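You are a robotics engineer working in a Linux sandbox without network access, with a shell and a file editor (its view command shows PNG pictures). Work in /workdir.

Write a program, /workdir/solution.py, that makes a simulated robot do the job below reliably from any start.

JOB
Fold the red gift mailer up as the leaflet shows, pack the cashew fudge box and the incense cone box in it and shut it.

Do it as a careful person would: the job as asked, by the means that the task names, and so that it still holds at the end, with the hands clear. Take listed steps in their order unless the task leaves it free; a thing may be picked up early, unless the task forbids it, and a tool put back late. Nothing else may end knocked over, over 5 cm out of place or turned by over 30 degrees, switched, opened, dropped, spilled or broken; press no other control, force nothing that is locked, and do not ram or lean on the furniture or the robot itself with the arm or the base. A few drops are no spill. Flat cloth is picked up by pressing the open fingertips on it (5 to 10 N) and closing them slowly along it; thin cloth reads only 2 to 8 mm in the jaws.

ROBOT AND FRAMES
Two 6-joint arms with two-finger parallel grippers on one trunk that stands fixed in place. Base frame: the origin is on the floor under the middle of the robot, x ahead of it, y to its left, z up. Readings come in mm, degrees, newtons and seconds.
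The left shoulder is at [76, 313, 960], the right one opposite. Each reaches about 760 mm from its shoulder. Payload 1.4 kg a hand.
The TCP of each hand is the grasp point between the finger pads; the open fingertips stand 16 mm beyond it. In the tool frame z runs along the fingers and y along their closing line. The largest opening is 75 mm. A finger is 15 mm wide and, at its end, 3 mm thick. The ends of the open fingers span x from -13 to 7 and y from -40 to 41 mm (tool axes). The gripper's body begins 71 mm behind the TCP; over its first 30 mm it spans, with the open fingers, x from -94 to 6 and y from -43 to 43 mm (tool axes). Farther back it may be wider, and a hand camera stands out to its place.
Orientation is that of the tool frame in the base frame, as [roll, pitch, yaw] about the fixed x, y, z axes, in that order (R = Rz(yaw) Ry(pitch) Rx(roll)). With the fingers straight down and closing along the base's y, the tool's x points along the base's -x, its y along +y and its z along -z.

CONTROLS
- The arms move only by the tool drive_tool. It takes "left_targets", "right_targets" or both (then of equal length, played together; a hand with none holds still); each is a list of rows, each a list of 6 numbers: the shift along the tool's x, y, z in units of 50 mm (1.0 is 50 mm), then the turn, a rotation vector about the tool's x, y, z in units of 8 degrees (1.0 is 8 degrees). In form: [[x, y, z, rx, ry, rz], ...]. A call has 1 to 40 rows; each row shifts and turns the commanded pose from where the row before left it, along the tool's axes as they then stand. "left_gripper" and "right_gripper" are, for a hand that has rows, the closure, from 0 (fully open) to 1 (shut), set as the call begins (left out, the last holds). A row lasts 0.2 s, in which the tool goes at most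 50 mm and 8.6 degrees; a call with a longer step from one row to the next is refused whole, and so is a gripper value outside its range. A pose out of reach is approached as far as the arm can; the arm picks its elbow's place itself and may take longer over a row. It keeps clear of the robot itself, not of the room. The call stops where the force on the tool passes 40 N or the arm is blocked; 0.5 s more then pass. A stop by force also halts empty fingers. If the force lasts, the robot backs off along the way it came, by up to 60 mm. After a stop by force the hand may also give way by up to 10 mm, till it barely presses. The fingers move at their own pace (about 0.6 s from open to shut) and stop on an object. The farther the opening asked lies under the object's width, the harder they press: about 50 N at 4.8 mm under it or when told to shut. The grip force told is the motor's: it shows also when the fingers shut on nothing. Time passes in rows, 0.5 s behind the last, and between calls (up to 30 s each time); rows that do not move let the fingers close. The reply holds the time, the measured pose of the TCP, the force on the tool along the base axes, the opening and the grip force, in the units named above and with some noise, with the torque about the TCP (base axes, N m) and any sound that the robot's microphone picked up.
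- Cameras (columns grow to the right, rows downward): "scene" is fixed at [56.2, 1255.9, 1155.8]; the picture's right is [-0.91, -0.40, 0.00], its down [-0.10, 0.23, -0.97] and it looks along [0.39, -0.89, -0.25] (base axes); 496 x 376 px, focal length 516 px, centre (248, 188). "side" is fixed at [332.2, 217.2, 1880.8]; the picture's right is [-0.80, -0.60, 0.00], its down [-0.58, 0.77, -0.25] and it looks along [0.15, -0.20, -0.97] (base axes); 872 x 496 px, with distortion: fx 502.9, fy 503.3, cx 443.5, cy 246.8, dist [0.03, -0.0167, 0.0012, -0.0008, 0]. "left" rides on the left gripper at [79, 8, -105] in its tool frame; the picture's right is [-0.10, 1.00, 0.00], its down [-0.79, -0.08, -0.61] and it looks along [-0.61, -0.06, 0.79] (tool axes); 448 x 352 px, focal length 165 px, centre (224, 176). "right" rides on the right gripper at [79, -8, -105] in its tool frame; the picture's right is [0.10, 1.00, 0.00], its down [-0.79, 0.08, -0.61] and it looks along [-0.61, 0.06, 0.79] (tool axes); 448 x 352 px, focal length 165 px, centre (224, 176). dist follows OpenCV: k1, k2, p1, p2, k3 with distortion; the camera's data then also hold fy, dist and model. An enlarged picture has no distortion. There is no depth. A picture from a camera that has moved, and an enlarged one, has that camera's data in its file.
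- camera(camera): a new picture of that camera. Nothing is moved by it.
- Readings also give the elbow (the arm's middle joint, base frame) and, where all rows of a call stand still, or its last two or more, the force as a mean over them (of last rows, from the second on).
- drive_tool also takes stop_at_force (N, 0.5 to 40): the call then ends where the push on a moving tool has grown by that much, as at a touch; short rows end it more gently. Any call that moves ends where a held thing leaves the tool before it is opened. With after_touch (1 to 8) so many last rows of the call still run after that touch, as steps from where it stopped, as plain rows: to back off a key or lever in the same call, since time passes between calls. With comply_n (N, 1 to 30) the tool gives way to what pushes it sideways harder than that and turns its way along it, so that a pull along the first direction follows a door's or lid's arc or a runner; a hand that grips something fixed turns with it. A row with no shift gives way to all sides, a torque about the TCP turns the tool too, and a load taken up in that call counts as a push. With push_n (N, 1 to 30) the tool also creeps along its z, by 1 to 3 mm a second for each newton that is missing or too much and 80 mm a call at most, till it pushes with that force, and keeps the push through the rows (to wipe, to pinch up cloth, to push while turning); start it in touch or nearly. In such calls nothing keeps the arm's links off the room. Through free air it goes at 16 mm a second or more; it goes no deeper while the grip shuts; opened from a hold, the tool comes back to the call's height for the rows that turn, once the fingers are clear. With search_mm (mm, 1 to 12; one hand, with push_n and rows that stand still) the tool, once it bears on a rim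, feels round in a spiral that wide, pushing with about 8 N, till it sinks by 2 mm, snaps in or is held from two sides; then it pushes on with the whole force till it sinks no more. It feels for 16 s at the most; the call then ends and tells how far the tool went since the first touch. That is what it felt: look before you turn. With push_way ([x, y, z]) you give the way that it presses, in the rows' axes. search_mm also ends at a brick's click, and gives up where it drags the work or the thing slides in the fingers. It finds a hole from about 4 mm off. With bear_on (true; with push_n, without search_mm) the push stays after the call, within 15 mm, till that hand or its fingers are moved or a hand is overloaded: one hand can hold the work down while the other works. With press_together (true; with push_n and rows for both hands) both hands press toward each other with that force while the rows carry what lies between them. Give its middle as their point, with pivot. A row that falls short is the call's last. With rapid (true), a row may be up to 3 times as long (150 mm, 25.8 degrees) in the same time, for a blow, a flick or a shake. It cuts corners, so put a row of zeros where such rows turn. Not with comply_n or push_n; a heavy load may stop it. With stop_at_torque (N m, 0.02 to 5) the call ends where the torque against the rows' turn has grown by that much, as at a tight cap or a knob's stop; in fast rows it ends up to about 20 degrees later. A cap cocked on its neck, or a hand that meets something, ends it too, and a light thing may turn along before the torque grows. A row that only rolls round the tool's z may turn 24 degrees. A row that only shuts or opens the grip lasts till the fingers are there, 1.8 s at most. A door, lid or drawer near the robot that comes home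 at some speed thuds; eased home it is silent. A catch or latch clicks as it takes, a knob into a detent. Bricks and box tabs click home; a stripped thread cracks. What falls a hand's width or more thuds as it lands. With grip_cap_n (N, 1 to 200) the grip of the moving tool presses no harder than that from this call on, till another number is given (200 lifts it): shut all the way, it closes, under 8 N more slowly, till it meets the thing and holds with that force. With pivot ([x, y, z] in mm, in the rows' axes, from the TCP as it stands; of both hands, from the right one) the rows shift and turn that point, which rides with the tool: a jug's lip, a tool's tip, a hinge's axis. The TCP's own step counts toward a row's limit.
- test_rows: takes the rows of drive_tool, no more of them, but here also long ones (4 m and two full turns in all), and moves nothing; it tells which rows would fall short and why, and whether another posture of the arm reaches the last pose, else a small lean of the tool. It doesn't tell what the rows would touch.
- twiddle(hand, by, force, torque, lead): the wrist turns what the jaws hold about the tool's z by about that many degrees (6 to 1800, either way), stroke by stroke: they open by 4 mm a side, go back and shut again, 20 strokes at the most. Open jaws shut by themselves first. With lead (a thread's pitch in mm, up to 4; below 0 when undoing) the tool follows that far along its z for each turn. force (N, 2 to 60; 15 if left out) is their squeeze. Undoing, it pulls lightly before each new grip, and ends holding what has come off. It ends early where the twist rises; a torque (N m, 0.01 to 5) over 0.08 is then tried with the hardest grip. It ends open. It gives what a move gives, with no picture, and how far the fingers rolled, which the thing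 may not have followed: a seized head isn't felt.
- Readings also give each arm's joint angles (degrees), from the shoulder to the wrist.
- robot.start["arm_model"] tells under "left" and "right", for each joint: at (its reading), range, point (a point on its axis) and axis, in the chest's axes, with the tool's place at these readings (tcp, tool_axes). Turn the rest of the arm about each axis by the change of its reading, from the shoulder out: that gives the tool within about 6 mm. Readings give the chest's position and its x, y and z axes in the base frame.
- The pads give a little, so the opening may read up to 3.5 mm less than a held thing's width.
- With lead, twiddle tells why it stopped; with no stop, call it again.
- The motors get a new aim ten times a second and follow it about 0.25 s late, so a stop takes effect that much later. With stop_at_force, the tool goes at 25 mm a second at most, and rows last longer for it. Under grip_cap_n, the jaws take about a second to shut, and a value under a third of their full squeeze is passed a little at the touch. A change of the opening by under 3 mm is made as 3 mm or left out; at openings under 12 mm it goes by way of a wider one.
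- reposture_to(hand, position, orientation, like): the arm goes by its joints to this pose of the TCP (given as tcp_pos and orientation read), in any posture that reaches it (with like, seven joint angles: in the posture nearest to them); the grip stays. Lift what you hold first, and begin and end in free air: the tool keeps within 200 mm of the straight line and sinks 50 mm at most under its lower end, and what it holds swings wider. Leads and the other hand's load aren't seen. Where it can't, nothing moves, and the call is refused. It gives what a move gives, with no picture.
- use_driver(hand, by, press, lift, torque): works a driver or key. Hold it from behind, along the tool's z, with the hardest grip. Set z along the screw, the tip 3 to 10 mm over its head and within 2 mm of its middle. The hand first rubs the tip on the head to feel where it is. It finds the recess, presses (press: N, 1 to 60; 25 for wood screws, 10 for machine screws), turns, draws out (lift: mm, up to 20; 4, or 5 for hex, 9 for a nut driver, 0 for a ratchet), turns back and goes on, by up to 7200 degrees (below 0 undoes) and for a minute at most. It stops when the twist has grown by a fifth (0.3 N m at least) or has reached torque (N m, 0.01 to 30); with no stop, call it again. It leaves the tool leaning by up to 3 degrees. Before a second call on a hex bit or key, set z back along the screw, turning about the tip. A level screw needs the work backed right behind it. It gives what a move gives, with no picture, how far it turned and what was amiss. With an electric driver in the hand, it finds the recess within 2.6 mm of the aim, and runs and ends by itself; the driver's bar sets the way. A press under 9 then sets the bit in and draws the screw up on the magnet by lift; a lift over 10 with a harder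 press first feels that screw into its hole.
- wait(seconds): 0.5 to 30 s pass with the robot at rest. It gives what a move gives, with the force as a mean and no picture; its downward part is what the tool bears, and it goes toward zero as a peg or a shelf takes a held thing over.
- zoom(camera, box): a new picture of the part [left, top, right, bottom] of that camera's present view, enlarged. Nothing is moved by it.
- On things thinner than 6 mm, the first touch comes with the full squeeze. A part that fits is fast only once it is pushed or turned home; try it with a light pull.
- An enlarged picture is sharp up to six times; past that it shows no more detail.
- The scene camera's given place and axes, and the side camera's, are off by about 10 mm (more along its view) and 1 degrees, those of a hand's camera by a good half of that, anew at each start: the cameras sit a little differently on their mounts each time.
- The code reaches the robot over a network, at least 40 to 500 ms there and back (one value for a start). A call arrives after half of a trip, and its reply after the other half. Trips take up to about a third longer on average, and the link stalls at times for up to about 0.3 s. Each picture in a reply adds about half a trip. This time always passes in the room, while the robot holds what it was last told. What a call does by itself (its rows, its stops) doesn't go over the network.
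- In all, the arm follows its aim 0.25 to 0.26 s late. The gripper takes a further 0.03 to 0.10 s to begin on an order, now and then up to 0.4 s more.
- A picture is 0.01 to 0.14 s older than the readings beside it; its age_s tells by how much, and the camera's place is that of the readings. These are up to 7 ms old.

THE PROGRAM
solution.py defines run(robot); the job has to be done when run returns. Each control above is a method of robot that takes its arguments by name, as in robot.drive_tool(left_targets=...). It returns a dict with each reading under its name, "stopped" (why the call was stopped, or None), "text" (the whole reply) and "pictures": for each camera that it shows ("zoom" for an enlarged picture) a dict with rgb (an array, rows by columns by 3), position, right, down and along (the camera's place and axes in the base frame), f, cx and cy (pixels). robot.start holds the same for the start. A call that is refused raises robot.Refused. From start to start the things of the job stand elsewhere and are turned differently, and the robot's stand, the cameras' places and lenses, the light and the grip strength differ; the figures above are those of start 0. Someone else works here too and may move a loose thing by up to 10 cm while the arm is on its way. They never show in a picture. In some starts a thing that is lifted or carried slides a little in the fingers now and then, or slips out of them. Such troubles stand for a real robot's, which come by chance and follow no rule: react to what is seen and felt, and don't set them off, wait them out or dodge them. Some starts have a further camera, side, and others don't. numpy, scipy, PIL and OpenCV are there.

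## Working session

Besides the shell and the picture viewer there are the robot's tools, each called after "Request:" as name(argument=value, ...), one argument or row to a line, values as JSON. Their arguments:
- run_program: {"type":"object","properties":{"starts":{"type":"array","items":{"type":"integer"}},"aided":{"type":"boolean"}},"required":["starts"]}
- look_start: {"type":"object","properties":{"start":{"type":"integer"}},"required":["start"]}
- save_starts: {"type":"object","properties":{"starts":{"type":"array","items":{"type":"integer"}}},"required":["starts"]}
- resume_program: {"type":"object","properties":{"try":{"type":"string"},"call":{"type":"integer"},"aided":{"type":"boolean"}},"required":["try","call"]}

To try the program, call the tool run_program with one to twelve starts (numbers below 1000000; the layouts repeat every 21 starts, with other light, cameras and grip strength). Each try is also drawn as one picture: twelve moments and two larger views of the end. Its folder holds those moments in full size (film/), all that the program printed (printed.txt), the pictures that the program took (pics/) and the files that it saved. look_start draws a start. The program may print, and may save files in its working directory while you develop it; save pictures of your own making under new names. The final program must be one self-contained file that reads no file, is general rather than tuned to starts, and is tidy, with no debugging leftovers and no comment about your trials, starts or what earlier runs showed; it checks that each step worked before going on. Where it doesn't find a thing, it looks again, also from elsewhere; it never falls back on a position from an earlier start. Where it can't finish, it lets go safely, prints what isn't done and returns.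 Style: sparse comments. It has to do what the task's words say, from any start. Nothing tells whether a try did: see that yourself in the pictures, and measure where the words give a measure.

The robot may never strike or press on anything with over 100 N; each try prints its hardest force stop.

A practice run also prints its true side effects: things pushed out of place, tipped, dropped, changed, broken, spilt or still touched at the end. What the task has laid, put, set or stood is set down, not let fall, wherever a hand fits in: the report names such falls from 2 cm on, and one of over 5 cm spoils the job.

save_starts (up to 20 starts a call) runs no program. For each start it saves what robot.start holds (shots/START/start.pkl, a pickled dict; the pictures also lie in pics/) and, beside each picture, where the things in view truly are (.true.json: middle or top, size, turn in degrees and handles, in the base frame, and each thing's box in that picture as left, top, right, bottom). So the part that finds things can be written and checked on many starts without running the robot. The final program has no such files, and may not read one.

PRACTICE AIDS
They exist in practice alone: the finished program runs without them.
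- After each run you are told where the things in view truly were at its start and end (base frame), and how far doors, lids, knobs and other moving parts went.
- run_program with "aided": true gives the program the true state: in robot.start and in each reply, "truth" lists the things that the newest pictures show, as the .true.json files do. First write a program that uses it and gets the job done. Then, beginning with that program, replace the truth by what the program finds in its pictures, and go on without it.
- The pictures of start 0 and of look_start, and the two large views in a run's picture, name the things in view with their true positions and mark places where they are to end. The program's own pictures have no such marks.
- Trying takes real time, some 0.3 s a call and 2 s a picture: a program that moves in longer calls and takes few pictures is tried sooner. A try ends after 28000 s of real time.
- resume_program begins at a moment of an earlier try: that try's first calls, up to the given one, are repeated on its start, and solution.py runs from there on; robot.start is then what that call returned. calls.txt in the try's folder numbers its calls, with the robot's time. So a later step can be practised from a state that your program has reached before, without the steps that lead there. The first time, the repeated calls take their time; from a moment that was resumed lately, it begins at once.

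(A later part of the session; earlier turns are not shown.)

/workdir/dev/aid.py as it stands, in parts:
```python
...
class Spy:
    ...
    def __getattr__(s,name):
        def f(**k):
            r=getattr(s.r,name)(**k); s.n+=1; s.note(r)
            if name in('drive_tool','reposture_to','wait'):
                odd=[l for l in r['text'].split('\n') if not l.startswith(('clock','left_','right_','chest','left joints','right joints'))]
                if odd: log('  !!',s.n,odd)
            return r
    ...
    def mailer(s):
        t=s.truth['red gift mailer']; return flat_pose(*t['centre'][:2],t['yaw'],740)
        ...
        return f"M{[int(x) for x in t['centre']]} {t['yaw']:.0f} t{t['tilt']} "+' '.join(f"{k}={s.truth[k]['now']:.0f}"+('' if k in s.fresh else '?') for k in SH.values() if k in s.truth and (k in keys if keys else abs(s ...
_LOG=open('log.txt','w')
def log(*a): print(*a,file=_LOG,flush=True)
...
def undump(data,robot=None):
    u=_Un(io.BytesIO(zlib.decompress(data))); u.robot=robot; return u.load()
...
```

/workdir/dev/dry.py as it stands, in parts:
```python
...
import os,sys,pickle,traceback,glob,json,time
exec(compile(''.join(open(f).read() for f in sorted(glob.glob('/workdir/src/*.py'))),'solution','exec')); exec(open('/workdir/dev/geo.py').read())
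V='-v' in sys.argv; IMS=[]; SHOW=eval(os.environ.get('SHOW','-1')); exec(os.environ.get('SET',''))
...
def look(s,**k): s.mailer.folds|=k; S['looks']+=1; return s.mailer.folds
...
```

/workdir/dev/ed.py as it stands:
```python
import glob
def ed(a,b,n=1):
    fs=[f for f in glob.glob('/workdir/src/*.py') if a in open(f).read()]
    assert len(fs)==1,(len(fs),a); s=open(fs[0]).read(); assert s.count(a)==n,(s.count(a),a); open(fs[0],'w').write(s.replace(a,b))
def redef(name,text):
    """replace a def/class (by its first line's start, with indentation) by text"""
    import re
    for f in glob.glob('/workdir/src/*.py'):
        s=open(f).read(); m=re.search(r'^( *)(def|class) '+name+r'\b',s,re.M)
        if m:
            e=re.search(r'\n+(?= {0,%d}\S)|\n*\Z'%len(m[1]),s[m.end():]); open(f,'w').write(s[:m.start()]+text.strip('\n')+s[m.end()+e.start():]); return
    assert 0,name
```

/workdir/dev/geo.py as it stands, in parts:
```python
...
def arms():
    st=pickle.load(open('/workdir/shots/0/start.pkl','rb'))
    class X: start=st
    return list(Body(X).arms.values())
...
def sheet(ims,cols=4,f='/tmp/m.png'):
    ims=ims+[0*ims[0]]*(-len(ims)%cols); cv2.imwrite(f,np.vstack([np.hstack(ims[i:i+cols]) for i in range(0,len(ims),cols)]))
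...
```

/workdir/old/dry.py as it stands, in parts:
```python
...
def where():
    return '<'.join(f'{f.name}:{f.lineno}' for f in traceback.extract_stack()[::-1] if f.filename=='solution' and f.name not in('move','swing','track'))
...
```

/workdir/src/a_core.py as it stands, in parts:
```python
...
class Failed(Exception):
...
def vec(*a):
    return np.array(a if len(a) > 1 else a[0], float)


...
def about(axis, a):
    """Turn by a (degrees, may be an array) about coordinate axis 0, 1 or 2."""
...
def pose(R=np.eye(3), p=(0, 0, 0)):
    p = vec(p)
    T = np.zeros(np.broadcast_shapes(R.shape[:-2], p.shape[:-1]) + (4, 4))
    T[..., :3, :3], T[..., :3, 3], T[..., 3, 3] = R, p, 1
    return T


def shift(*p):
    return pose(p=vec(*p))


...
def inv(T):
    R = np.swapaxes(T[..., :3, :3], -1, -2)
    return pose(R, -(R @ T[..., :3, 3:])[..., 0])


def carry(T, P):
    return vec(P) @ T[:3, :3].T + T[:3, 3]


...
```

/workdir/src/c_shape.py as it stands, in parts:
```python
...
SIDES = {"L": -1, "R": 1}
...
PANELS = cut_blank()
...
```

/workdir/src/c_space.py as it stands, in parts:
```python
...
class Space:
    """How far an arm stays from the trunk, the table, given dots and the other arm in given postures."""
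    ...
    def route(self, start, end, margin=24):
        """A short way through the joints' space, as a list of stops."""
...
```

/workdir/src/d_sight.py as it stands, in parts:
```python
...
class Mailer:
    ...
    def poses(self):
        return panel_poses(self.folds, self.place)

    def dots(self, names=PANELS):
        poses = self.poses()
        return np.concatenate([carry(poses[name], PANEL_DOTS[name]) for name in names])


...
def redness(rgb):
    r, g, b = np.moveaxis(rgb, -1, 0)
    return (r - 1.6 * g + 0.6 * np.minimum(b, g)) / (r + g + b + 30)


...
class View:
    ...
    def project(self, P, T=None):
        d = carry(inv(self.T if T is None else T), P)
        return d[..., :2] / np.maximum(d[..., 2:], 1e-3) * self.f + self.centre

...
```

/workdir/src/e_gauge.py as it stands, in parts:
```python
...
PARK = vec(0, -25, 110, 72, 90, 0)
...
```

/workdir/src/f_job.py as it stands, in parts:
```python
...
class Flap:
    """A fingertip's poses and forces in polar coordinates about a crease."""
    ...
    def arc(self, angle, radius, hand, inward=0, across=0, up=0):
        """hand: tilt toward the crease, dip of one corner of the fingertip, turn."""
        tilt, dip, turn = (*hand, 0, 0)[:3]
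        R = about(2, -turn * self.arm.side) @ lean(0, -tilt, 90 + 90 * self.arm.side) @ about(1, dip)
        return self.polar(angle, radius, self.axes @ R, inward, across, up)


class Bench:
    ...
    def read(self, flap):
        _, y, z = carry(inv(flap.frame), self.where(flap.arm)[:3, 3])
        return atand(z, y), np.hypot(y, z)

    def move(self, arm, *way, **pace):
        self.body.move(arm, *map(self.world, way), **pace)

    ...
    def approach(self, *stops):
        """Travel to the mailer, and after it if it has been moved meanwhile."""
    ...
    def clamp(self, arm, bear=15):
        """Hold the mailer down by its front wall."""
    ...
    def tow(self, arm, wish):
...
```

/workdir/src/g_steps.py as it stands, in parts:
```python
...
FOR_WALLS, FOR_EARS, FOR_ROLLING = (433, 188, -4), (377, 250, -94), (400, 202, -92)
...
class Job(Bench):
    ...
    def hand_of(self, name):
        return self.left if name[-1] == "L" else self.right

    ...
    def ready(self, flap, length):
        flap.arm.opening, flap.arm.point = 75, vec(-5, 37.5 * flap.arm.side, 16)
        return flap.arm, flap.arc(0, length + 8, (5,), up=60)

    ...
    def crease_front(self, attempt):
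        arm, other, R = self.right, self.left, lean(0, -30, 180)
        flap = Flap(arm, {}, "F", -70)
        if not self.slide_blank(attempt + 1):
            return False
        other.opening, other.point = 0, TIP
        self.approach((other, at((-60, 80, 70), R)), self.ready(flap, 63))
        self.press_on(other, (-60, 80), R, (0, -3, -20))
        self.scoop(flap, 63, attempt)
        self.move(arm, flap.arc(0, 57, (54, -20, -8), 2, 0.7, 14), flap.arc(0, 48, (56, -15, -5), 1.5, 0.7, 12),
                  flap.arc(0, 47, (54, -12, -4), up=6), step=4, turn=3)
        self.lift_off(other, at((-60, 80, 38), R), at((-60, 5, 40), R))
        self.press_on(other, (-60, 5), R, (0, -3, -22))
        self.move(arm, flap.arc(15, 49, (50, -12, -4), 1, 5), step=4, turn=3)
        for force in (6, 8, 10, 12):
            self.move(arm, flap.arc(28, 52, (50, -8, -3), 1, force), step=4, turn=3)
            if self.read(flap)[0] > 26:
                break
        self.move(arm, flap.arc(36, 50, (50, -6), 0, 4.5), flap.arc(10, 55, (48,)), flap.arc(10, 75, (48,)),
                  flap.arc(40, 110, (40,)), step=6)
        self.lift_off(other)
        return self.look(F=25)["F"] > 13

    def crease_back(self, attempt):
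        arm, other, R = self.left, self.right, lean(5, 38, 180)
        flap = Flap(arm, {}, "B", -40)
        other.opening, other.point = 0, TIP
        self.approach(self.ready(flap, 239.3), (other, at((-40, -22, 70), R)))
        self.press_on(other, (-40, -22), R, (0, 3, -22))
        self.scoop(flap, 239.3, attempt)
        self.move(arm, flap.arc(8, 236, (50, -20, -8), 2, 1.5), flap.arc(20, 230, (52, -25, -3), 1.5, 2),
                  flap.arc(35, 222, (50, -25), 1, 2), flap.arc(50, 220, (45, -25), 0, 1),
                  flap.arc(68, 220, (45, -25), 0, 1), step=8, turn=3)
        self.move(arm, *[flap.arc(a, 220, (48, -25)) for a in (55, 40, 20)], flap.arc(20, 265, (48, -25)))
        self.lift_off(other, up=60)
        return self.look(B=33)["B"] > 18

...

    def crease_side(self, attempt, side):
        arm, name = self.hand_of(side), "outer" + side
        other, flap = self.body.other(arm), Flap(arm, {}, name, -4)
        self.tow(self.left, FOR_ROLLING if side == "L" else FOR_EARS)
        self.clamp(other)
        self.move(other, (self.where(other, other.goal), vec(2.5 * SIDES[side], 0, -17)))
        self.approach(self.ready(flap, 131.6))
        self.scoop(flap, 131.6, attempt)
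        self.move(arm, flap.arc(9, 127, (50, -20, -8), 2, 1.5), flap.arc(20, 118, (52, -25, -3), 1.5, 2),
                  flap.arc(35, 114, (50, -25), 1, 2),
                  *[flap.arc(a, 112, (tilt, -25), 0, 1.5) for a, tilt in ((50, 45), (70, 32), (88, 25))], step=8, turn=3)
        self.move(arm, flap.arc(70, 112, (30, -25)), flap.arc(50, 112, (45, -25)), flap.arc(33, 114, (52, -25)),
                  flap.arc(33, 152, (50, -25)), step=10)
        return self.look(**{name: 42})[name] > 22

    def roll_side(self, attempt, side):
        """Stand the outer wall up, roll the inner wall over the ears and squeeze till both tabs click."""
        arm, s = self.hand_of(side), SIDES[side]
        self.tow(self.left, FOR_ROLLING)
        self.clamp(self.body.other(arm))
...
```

```bash
cd /workdir && sed -i "s/'chest','left joints'/'chest','stops so far','left joints'/" dev/aid.py; grep -v "^==" runs/080_start2/log.txt | sed 's/unseen \[\] //; s/tilt 0//; s/ear//g' | cut -c1-150 | awk '/read/{printf "%s:%s%s%s ",$1,$3,$4,$5; next}{print}'; awk '$2==10||$2==12' runs/080_start1/trace.txt | grep "scoop\|crease_side" | tr -s ' ' | sed 's/\. / /g; s/\.\]/]/g' | cut -c1-130
```

```text
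50  box cashew (array([399.5, -88.3, 745.4]), 46, np.float64(52.0)) ([402.0, -98.0, 753.0], -134.0, 0)
50  box incens (array([ 470.5, -149. ,  745.4]), 52, np.float64(40.0)) ([471.0, -160.0, 752.0], -129.0, 0)
[474.9 281.1] 43.3  z 742.3984470548139 off [-5.1 11.1] edge 242.5 ['scene', 'side']
55  look [474.9 281.1] 43.0  | moved 1, fit off 1.5 q=0.92 
63  look [459.9 199.1] 1.0  | moved 24, fit off 5.3 q=0.93 
68  look [459.9 199.1] 1.0  | moved 5, fit off 2.9 q=0.94 
75  look [436.9 193.1] -4.0  | moved 11, fit off 3.8 q=0.93 
81  look [436.9 193.1] -4.0  | moved 4, fit off 4.2 q=0.89 
84:-1/61.2[-4.60.2] 89:14/62.2[-5.71.2] 89   FAILED 2 0 the fingertip did not get under the edge
105  look [435.9 194.1] -4.0  | moved 5, fit off 3.3 q=0.79 
108:-1/62.3[-5.40.3] 113:18/59.5[-5.62. 118:39/48.5[2.84.6] 124  look [435.9 194.1] -4.0 F=17 | moved 3, fit off 3.2 q=0.80 
130  look [435.9 194.1] -4.0 F=17 | moved 3, fit off 2.0 q=0.86 
133:0/237.4[-4.8-2.2] 138:3/228.8[-2.82.9] 145  look [434.9 194.1] -4.0 F=17 B=23 | moved 2, fit off 2.0 q=0.78 
151  look [434.9 194.1] -4.0 F=17 B=23 | moved 2, fit off 5.8 q=0.77 
155:103/58.7[-1.33.4] 156:118/56.9[-0.83.7] 157:130/55.4[-0.74.4] 161:143/53.2[-5.315.8] 162:149/52.2[-5.21.9] 163:156/51.0[-2.928.1] 164:164/51.1[1.2 171  look [434.9 190.1] -4.0 F=17 B=95 BL=-38 BR=-38 | moved 5, fit off 4.1 q=0.76 
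178  look [434.9 190.1] -4.0 F=17 B=93 BL=-38 BR=-38 | moved 4, fit off 4.9 q=0.73 
182:34/50.2[-1.53.9] 183:43/50.0[-3.23.7] 184:56/48.5[-3.5.2] 185:80/48.2[-0.45.1] 186:101/50.9[-0.55.2] 187:117/46.9[0.4.8] 188:135/46.6[-0.45.9] 191:147/43.9[-6.217.8] 192:153/43.8[-5.124.9] 193:165/38.5[-0.629.2] 200  look [434.9 202.1] -6.0 F=88 B=92 FL=-16 BL=-38 FR=-16 BR=-38 | moved 21, fit off 5.5 q=0.68 
206  look [434.9 202.1] -6.0 F=88 B=92 FL=-16 BL=-38 FR=-16 BR=-38 | moved 0, fit off 3.6 q=0.72 
213  look [365.9 257.1] -94.0 F=89 B=88 FL=-16 BL=-38 FR=-16 BR=-38 | moved 2, fit off 4.9 q=0.58 
232  look [363.9 257.1] -95.0 F=90 B=81 FL=-16 BL=-38 FR=-16 BR=90 | moved 4, fit off 5.0 q=0.58 
250  look [363.9 257.1] -95.0 F=90 B=82 FL=-16 BL=-37 FR=89 BR=90 | moved 0, fit off 4.5 q=0.73 
259  look [363.9 257.1] -95.0 F=89 B=82 FL=-16 BL=-37 FR=89 BR=90 | moved 4, fit off 2.3 q=0.79 
280  look [367.9 258.1] -95.0 F=90 B=82 FL=-16 BL=82 FR=89 BR=90 | moved 5, fit off 3.6 q=0.76 
297  look [367.9 258.1] -95.0 F=90 B=82 FL=89 BL=82 FR=89 BR=90 | moved 4, fit off 4.6 q=0.68 
306  look [367.9 258.1] -95.0 F=89 B=82 FL=89 BL=82 FR=89 BR=90 | moved 0, fit off 3.5 q=0.79 
315  look [367.9 258.1] -94.0 F=90 B=82 FL=89 BL=82 FR=89 BR=90 | moved 2, fit off 1.9 q=0.91 
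317:-0/130.1[-4.7-2.3] 322:8/127.3[-5.9-0.3] 322   FAILED 10 0 the fingertip did not get under the edge
337  look [367.9 258.1] -94.0 F=89 B=83 FL=89 BL=82 FR=89 BR=90 | moved 2, fit off 3.2 q=0.77 
346  look [368.9 259.1] -93.0 F=90 B=83 FL=89 BL=82 FR=89 BR=89 | moved 1, fit off 1.8 q=0.88 
348:-0/130.6[-5.6-2.3] 353:8/128.9[-6.50.7] 353   FAILED 10 1 the fingertip did not get under the edge
GAVE UP 10
END 10 363 1127s
295 10 crease_side l [-55 -62 40] [-55 -66 36] [ 2.5 0 -17 ] [ 2 -1 -13] 2.4 60.4
301 10 scoop r [242 -4 8] [244 -6 7] [0 0 0] [-0 0 0] 75.1 0.1
302 10 scoop r [234 -4 0] [232 -5 0] [-5 -0 -2] [-5 0 -3] 75.1 0.2
303 10 scoop r [232 -4 14] [232 -4 10] [-5 -0 0.6] [-5 0 0] 75.1 0.1
304 10 scoop r [232 -4 14] [232 -7 15] [-5 -0 0.6] [-5 0 2] 75.1 0.1
305 10 scoop r [232 -4 14] [232 -6 14] [-5 -0 0.6] [-6 1 -3] 75.1 0.3
306 10 scoop r [232 -4 14] [234 -6 14] [-5 -0 0.6] [-6 1 -1] 75.1 0.7
307 10 scoop r [232 -4 14] [228 -3 19] [-5 -0 0.6] [-2 -2 4] 75.1 0.1
326 10 crease_side l [-55 -62 40] [-54 -66 36] [ 2.5 -0 -17 ] [ 2 -1 -13] 2.4 60.2
332 10 scoop r [242 -4 8] [243 -6 8] [0 0 0] [-0 0 1] 75.1 0.0
333 10 scoop r [234 -4 0] [232 -5 0] [-5.8 -0 -2 ] [-6 0 -2] 75.1 0.1
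334 10 scoop r [232 -4 14] [231 -4 11] [-5.8 -0 1 ] [-6 0 -0] 75.1 0.3
335 10 scoop r [232 -4 14] [232 -6 8] [-5.8 -0 1 ] [-5 -1 8] 75.1 0.0
336 10 scoop r [232 -4 14] [232 -5 15] [-5.8 -0 1 ] [-6 1 -1] 75.1 0.0
337 10 scoop r [232 -4 14] [232 -4 15] [-5.8 -0 1 ] [-7 1 -2] 75.1 0.0
338 10 scoop r [232 -4 14] [221 -0 26] [-5.8 -0 1 ] [-2 -2 3] 75.1 0.1
339 10 crease_side r [107 -4 113] [106 -1 115] [-1.5 0 0.1] [-3 1 -2] 75.1 0.2
340 10 crease_side r [231 -4 84] [229 -4 85] [0 0 0] [ 1 -1 1] 75.1 0.1
398 12 crease_side r [ 45 -62 40] [ 46 -62 37] [ -2.5 0 -17 ] [ -3 0 -17] 2.4 60.2
418 12 crease_side r [ 45 -62 40] [ 47 -66 31] [ -2.5 0 -17 ] [ -2 0 -16] 2.2 60.7
424 12 scoop l [-242 -4 8] [-240 -6 10] [0 0 0] [ 0 -0 1] 75.1 0.0
425 12 scoop l [-234 -4 0] [-231 -6 2] [ 5.8 -0 -2 ] [ 6 -1 -1] 75.1 0.2
426 12 scoop l [-231 -4 14] [-230 -4 7] [ 5.8 -0 1 ] [ 7 -1 6] 75.1 0.1
427 12 scoop l [-231 -4 14] [-195 -11 13] [ 5.8 -0 1 ] [-0 1 -3] 75.1 0.0
428 12 scoop l [-231 -4 14] [-197 -9 18] [ 5.8 -0 1 ] [ 1 1 -2] 75.1 0.1
429 12 scoop l [-231 -4 14] [-195 -14 22] [ 5.8 -0 1 ] [ 0 0 -0] 75.1 0.1
430 12 scoop l [-231 -4 14] [-198 -12 26] [ 5.8 -0 1 ] [-0 1 0] 75.1 0.0
431 12 crease_side l [-107 -4 113] [-96 -10 119] [ 1.5 -0 0.1] [ 0 1 -3] 75.1 0.0
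432 12 crease_side l [-231 -4 84] [-232 -1 90] [0 0 0] [ 0 1 -2] 75.1 0.1
```

```bash
cd /workdir && cat > dev/tr.sh <<'E'
#!/bin/bash
# tr.sh RUN from to
awk -v a=$2 -v b=$3 '($1>=a&&$1<=b){p=1;print;next} /^ /{if(p)print;next} {p=0}' /workdir/runs/$1/trace.txt | tr -s ' ' | sed 's/\. / /g; s/\.\]/]/g; s/\[ /[/g; s/ \]/]/g; s/-0\([] ]\)/0\1/g' | cut -c1-170
E
chmod +x dev/tr.sh; dev/tr.sh 080_start1 379 402; grep -n "^399\|^ *399" runs/080_start1/calls.txt | cut -c1-400; ls runs/080_start1 | head -30 | tr '\n' ' '; ls runs/080_start1/film
```

```text
379 11 roll_side r [100 -2 31] [101 0 32] [0 0 0] [-1 0 -2] 8.9 32.2
380 11 logged r [100 -2 31] [99 1 38] [0 0 0] [-2 1 -4] 35.9 0.2
381 11 roll_side r [128 -35 115] [130 -33 116] [0 0 0] [-1 0 -1] 35.9 0.2
386 12 clamp l [-55 -56 40] [-56 -60 38] [0 0 0] [0 -1 3] 2.4 59.8
387 12 unclamp l [-55 -56 40] [-56 -60 38] [0 0 0] [0 -1 3] 40.2 0.0
388 12 let_go l [-69 -56 93] [-69 -55 93] [0 0 0] [0 -1 1] 40.2 0.0
389 12 park l [-98 -166 285] [-98 -168 285] [0 0 0] [0 1 -3] 75.1 0.1
390 12 travel r [69 -62 84] [68 -62 86] [0 0 0] [0 0 -1] 40.0 0.1
395 12 pinch r [45 -62 40] [47 -60 40] [0 0 0] [-1 0 -1] 40.0 0.0
396 12 clamp r [45 -62 40] [45 -59 41] [0 0 0] [0 0 -1] 2.4 59.5
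397 12 clamp r [45 -62 40] [47 -63 37] [0 0 -15] [0 0 -15] 2.4 59.9
398 12 crease_side r [45 -62 40] [46 -62 37] [-2.5 0 -17] [-3 0 -17] 2.4 60.2
400 12 back_off l [-246 7 77] [-247 8 77] [0 0 0] [0 0 0] 74.8 0.0
401 12 carry_out l [-246 7 77] [-247 8 77] [0 0 0] [0 0 0] 74.8 0.1
402 12 back_off l [-248 5 106] [-248 6 111] [0 0 0] [0 -1 0] 75.1 0.0
399:399 740.1 s drive_tool
box_0051_c.bin box_0051_i.bin calls.txt ck_10_282.bin ck_11_344.bin ck_12_385.bin ck_1_51.bin ck_2_88.bin ck_3_113.bin ck_4_134.bin ck_5_160.bin ck_6_188.bin ck_7_219.bin ck_8_236.bin ck_9_265.bin film film.png fit_0056.bin fit_0064.bin fit_0069.bin fit_0076.bin fit_0081.bin fit_0088.bin fit_0094.bin fit_0113.bin fit_0119.bin fit_0134.bin fit_0140.bin fit_0160.bin fit_0166.bin 00_0s.png
01_31s.png
02_68s.png
03_117s.png
04_154s.png
05_202s.png
06_253s.png
07_317s.png
08_402s.png
09_551s.png
10_684s.png
11_820s.png
```

View /workdir/runs/080_start1/film.png

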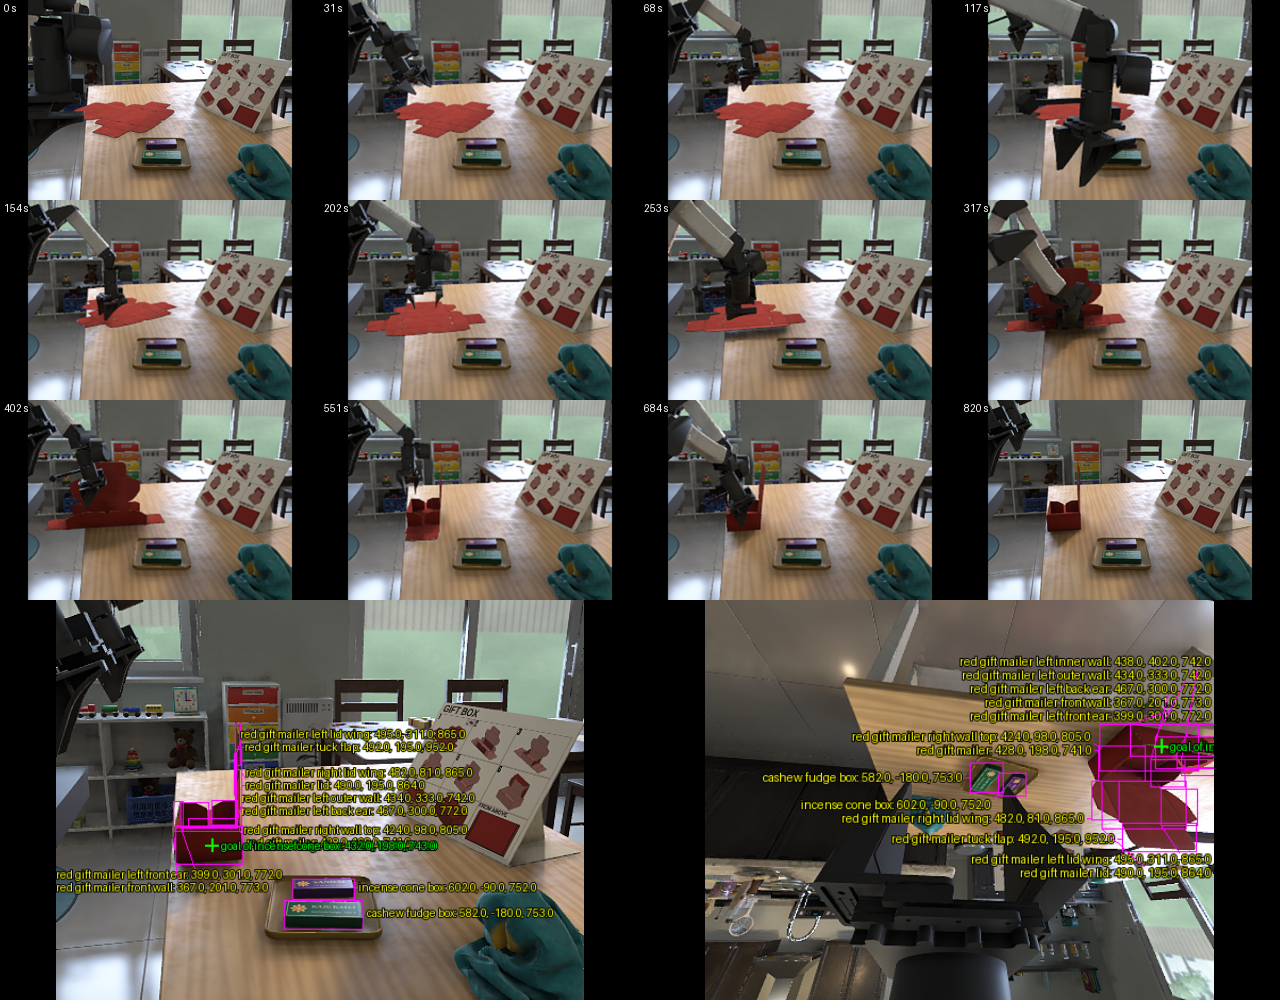

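```bash
cd /workdir && cat > dev/lib.py <<'E'
import glob,os
for _f in sorted(glob.glob('/workdir/src/*.py'))+['/workdir/dev/geo.py']: exec(compile(open(_f).read(),_f,'exec'))
exec(open('/workdir/dev/aid.py').read().replace("open('log.txt','w')","None"))
L,R=arms()
def load(p):
    return undump(open(sorted(glob.glob('/workdir/runs/'+p))[-1],'rb').read())
E
cat > /tmp/a.py <<'E'
exec(open('/workdir/dev/lib.py').read())
J=load('080_start1/ck_12_*'); d=load('080_start1/fit_0423.bin'); print(d['q']); d0=load('080_start1/fit_0394.bin')
J.right.goal=d['q'][1]; J.left.opening=75
S=Space(J.left,J.table.z,J.mailer.dots(),J.right,[J.right.goal]); print(vec(S.route(PARK,d['q'][0])))
for a in (J.left,J.right): print(a.error)
E
python3 /tmp/a.py; sed -n 395,401p runs/080_start1/calls.txt
```

```text
[array([-16.6,  39.6,  86.5,  52.2,  82.7, -23.8]), array([ 55.7,  56.4,  66. ,  31.6,  77.2, -27.9])]
[[ -1.2  -5.3  99.2  64.2  83.4 -38. ]
 [-16.7  17.5  87.2  48.2  77.9 -37.6]
 [-16.6  39.6  86.5  52.2  82.7 -23.8]]
[-3.6  3.3  1.4 -0.2 -0.9 -0.3  0.1  0.6 -0.7  2.6  2.1  3.7 -0.1  0.1  0.   0.1  0.2  0.2  0.  -0.   0.   0.5  0.4  0.  -5.9 -4.2  2.2 -0.4  0.4  0.8]
[ 3.6 -3.3 -1.4  0.6 -0.6 -0.3 -0.2 -0.2 -0.2  3.  -2.2 -1.4 -0.1  0.1  0.   0.2  0.1  0.2 -0.   0.1  0.   0.5  0.3  0.   0.6 -7.1 -6.7 -0.6 -0.1  0.5]
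395 730.6 s drive_tool
396 732.3 s drive_tool
397 734.1 s drive_tool
398 735.2 s drive_tool
399 740.1 s drive_tool
400 740.9 s drive_tool
401 742.2 s drive_tool
```

```bash
cd /workdir && cat > /tmp/e.py <<'E'
exec(open('/workdir/dev/ed.py').read())
redef('scoop','''
    def scoop(self, flap, length):
        """Raise a flat flap's edge by friction and tilt one fingertip in under it."""
        arm, upright = flap.arm, (4.5, 0, 6)
        for push in (5, 5.8, 6.6):
            self.move(arm, self.ready(flap, length)[1], flap.arc(0, length + 7, upright, up=6))
            self.move(arm, *[flap.arc(0, length + gap, upright, force, 3 - push, -1.5)
                             for gap, force in ((7, 0), (1, 3), (-1, push))], step=3)
            edge, lift = self.read(flap)[1], (push, 0.7, 12.5)
            if edge > length - 14:
                self.move(arm, flap.arc(0, edge, upright, push), *[flap.arc(0, edge, hand, *lift) for hand in (
                    upright, (3, -25, 8), (15, -25, 0))], step=3, turn=3)
                if self.read(flap)[1] > edge - 12:
                    break
            self.move(arm, shift(0, 0, 25) @ self.where(arm))
        else:
            raise Failed("the fingertip slips over the edge")
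        for hand in ((30, -24, -6), (46, -20, -10), (52, -20, -8), (58, -18, -8)):
            self.move(arm, flap.arc(0, edge, hand, *lift), turn=3)
            if hand[0] > 40 and self.read(flap)[1] < edge - 4:
                return
''')
ed('self.scoop(flap, 63, attempt)','self.scoop(flap, 63)')
ed('self.scoop(flap, 239.3, attempt)','self.scoop(flap, 239.3)')
ed('flap.arc(36, 50, (50, -6), 0, 4.5), flap.arc(10, 55','flap.arc(43, 50, (50, -6), 0, 4.5), flap.arc(10, 55')
ed('return self.look(F=25)["F"] > 13','return self.look(F=19)["F"] > 10')
ed('return self.look(B=33)["B"] > 18','return self.look(B=25)["B"] > 15')
redef('crease_side','''
    def crease_side(self, attempt, side):
        """One hand tips the mailer, so that a finger of the other gets under its side and can raise it."""
        arm, name, s = self.hand_of(side), "outer" + side, SIDES[side]
        other, flap, hand = self.body.other(arm), Flap(arm, {}, name, -8), (50, -20)
        self.tow(self.left, FOR_ROLLING if side == "L" else FOR_EARS)
        self.clamp(other, 0)
        arm.opening, arm.point = 60, vec(-5, 30 * arm.side, 16)
        self.approach((arm, flap.arc(0, 155, hand, up=50)))
        hold = self.where(other, other.goal)
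        self.move(other, pose(about(1, -s * (7 + attempt)), (-103 * s, 0, 5)) @ shift(103 * s, 0, 0) @ hold, step=5, turn=2)
        self.move(arm, flap.arc(0, 150, hand, up=8), flap.arc(0, 112, hand, up=8), step=8)
        self.move(other, (hold, vec(1.5 * s, 0, -15)))
        self.move(arm, flap.arc(20, 114, (52, -25), 1.5, 2), flap.arc(35, 114, (50, -25), 1, 2),
                  *[flap.arc(a, 112, (tilt, -25), 0, 1.5) for a, tilt in ((50, 45), (70, 32), (88, 25))], step=8, turn=3)
        self.move(arm, flap.arc(70, 112, (30, -25)), flap.arc(50, 112, (45, -25)), flap.arc(33, 114, (52, -25)),
                  flap.arc(33, 152, (50, -25)), step=10)
        return self.look(**{name: 42})[name] > 22
''')
E
python3 /tmp/e.py; sed -i '/^_sc=Job.scoop/,/^Job.scoop=scoop/d' dev/dry.py; STOP=14 python3 dev/dry.py 7 | tail -5 & STOP=14 python3 dev/dry.py 1 > /tmp/d2.txt; wait; tail -5 /tmp/d2.txt
cat >> dev/lib.py <<'E'
def unview(t):
    v=View.__new__(View); j,v.f,v.centre,v.T,v.hidden=t; v.rgb=np.float32(cv2.imdecode(j,1)); return v
def overlay(v,ms,size=330,crop=True,gain=1):
    im=np.uint8(np.clip(v.rgb[...,::-1]*gain,0,255)); xy=v.project(ms[0].dots()); H,W=im.shape[:2]
    xy=np.clip(xy,0,(W,H)); c=(xy.min(0)+xy.max(0))/2; h=max(np.ptp(xy,axis=0).max()/2+12,40); k=size/2/h
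    A=np.array([[k,0,size/2-k*c[0]],[0,k,size/2-k*c[1]]]); im=cv2.warpAffine(im,A,(size,size),flags=cv2.INTER_CUBIC)
    hid=cv2.warpAffine(v.hidden,A,(size,size)); cv2.drawContours(im,cv2.findContours(hid,cv2.RETR_LIST,1)[0],-1,(255,128,0),1)
    for m,col in zip(ms[1:],((0,255,0),(0,255,255))):
        for n,T in m.poses().items():
            if n:
                P=carry(T,PANELS[n][3])
                if (carry(inv(v.T),P)[:,2]>5).all(): cv2.polylines(im,[np.int32(8*(v.project(P)*k+A[:,2]))],True,col,1,cv2.LINE_AA,3)
    return im
E
cat > /tmp/a.py <<'E'
exec(open('/workdir/dev/lib.py').read())
ims=[]
for f in ('1/fit_0113','1/fit_0188','2/fit_0280','1/fit_0385'):
    d=load('080_start'+f+'.bin'); ims+=[overlay(unview(t),[d['true']],350) for t in d['views']]
sheet(ims,4)
E
python3 /tmp/a.py
```

```text
7 10 fold the right wall up [377. 289.] room=(1,l6,crease_side) card=(0,rf2,tuck,crease_side)
7 11 lock the right wall [400. 202.] card=(-1,rf2,lid,roll_side)
7 12 fold the left wall up [400. 202.] card=(0,lf2,tuck,crease_side)
7 13 lock the left wall [400. 202.] card=(-5,lj5,tuck,roll_side)
7 total 524s
1 10 fold the right wall up [410. 250.] card=(0,rf2,tuck,crease_side)
1 11 lock the right wall [406. 202.] card=(-1,rf2,lid,roll_side)
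1 12 fold the left wall up [406. 202.] card=(0,lf2,tuck,crease_side)
1 13 lock the left wall [406. 202.] card=(-5,lj5,tuck,roll_side)
1 total 539s
```

View /tmp/m.png

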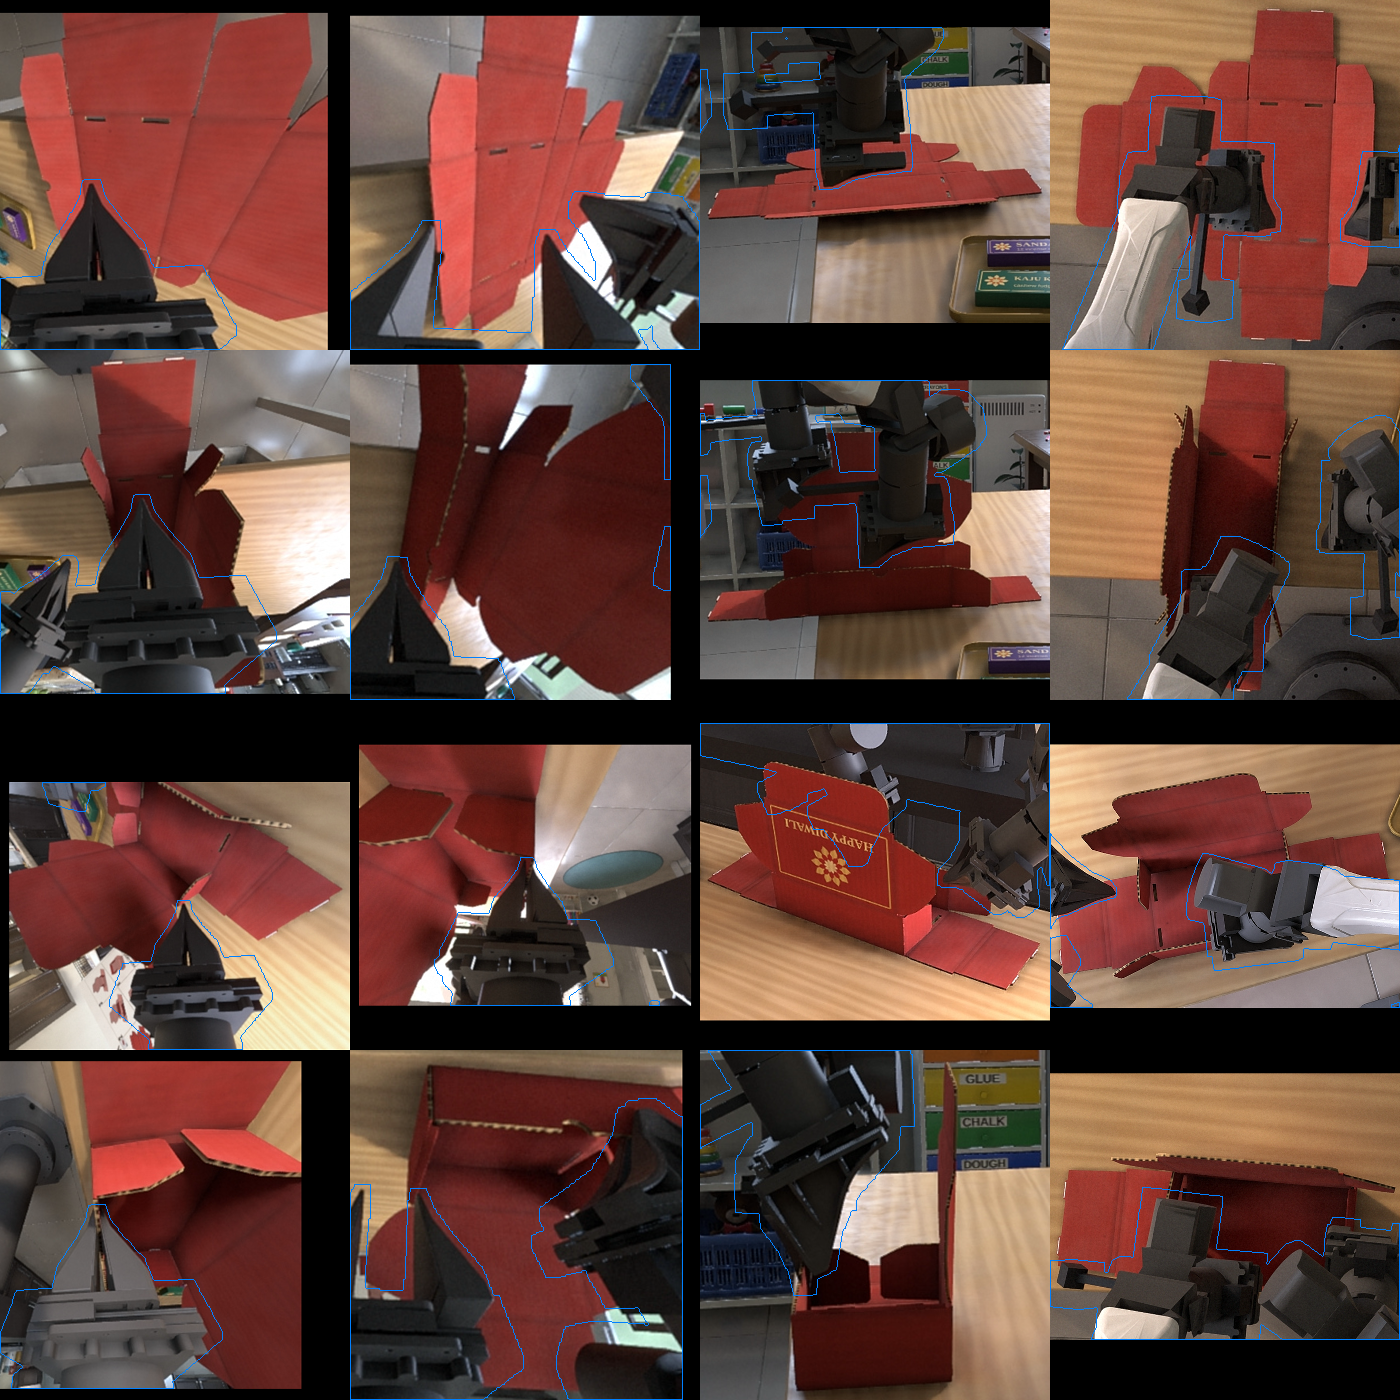

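```bash
cd /workdir && cat > /tmp/a.py <<'E'
exec(open('/workdir/dev/lib.py').read())
ims=[]
def crop(f,k,p,h=30):
    d=load('080_start'+f+'.bin'); v=unview(d['views'][k]); c=v.project(carry(d['true'].place,p)); s=150/h
    A=np.array([[s,0,150-s*c[0]],[0,s,150-s*c[1]]]); ims.append(cv2.warpAffine(np.uint8(v.rgb[...,::-1]),A,(300,300),flags=0))
    ims.append(cv2.warpAffine(cv2.applyColorMap(np.uint8(np.clip(redness(v.rgb)*400+30,0,255)),cv2.COLORMAP_TURBO),A,(300,300),flags=0))
crop('1/fit_0385',0,(100,0,50),50); crop('1/fit_0113',1,(130,-110,15),35); crop('2/fit_0280',2,(-235,56,0),40); crop('2/fit_0280',0,(-130,-62,30),60)
crop('1/fit_0113',2,(100,-110,10),40); crop('2/fit_0280',0,(100,0,50),40)
sheet(ims,4)
E
python3 /tmp/a.py
```

```text
(no output)
```

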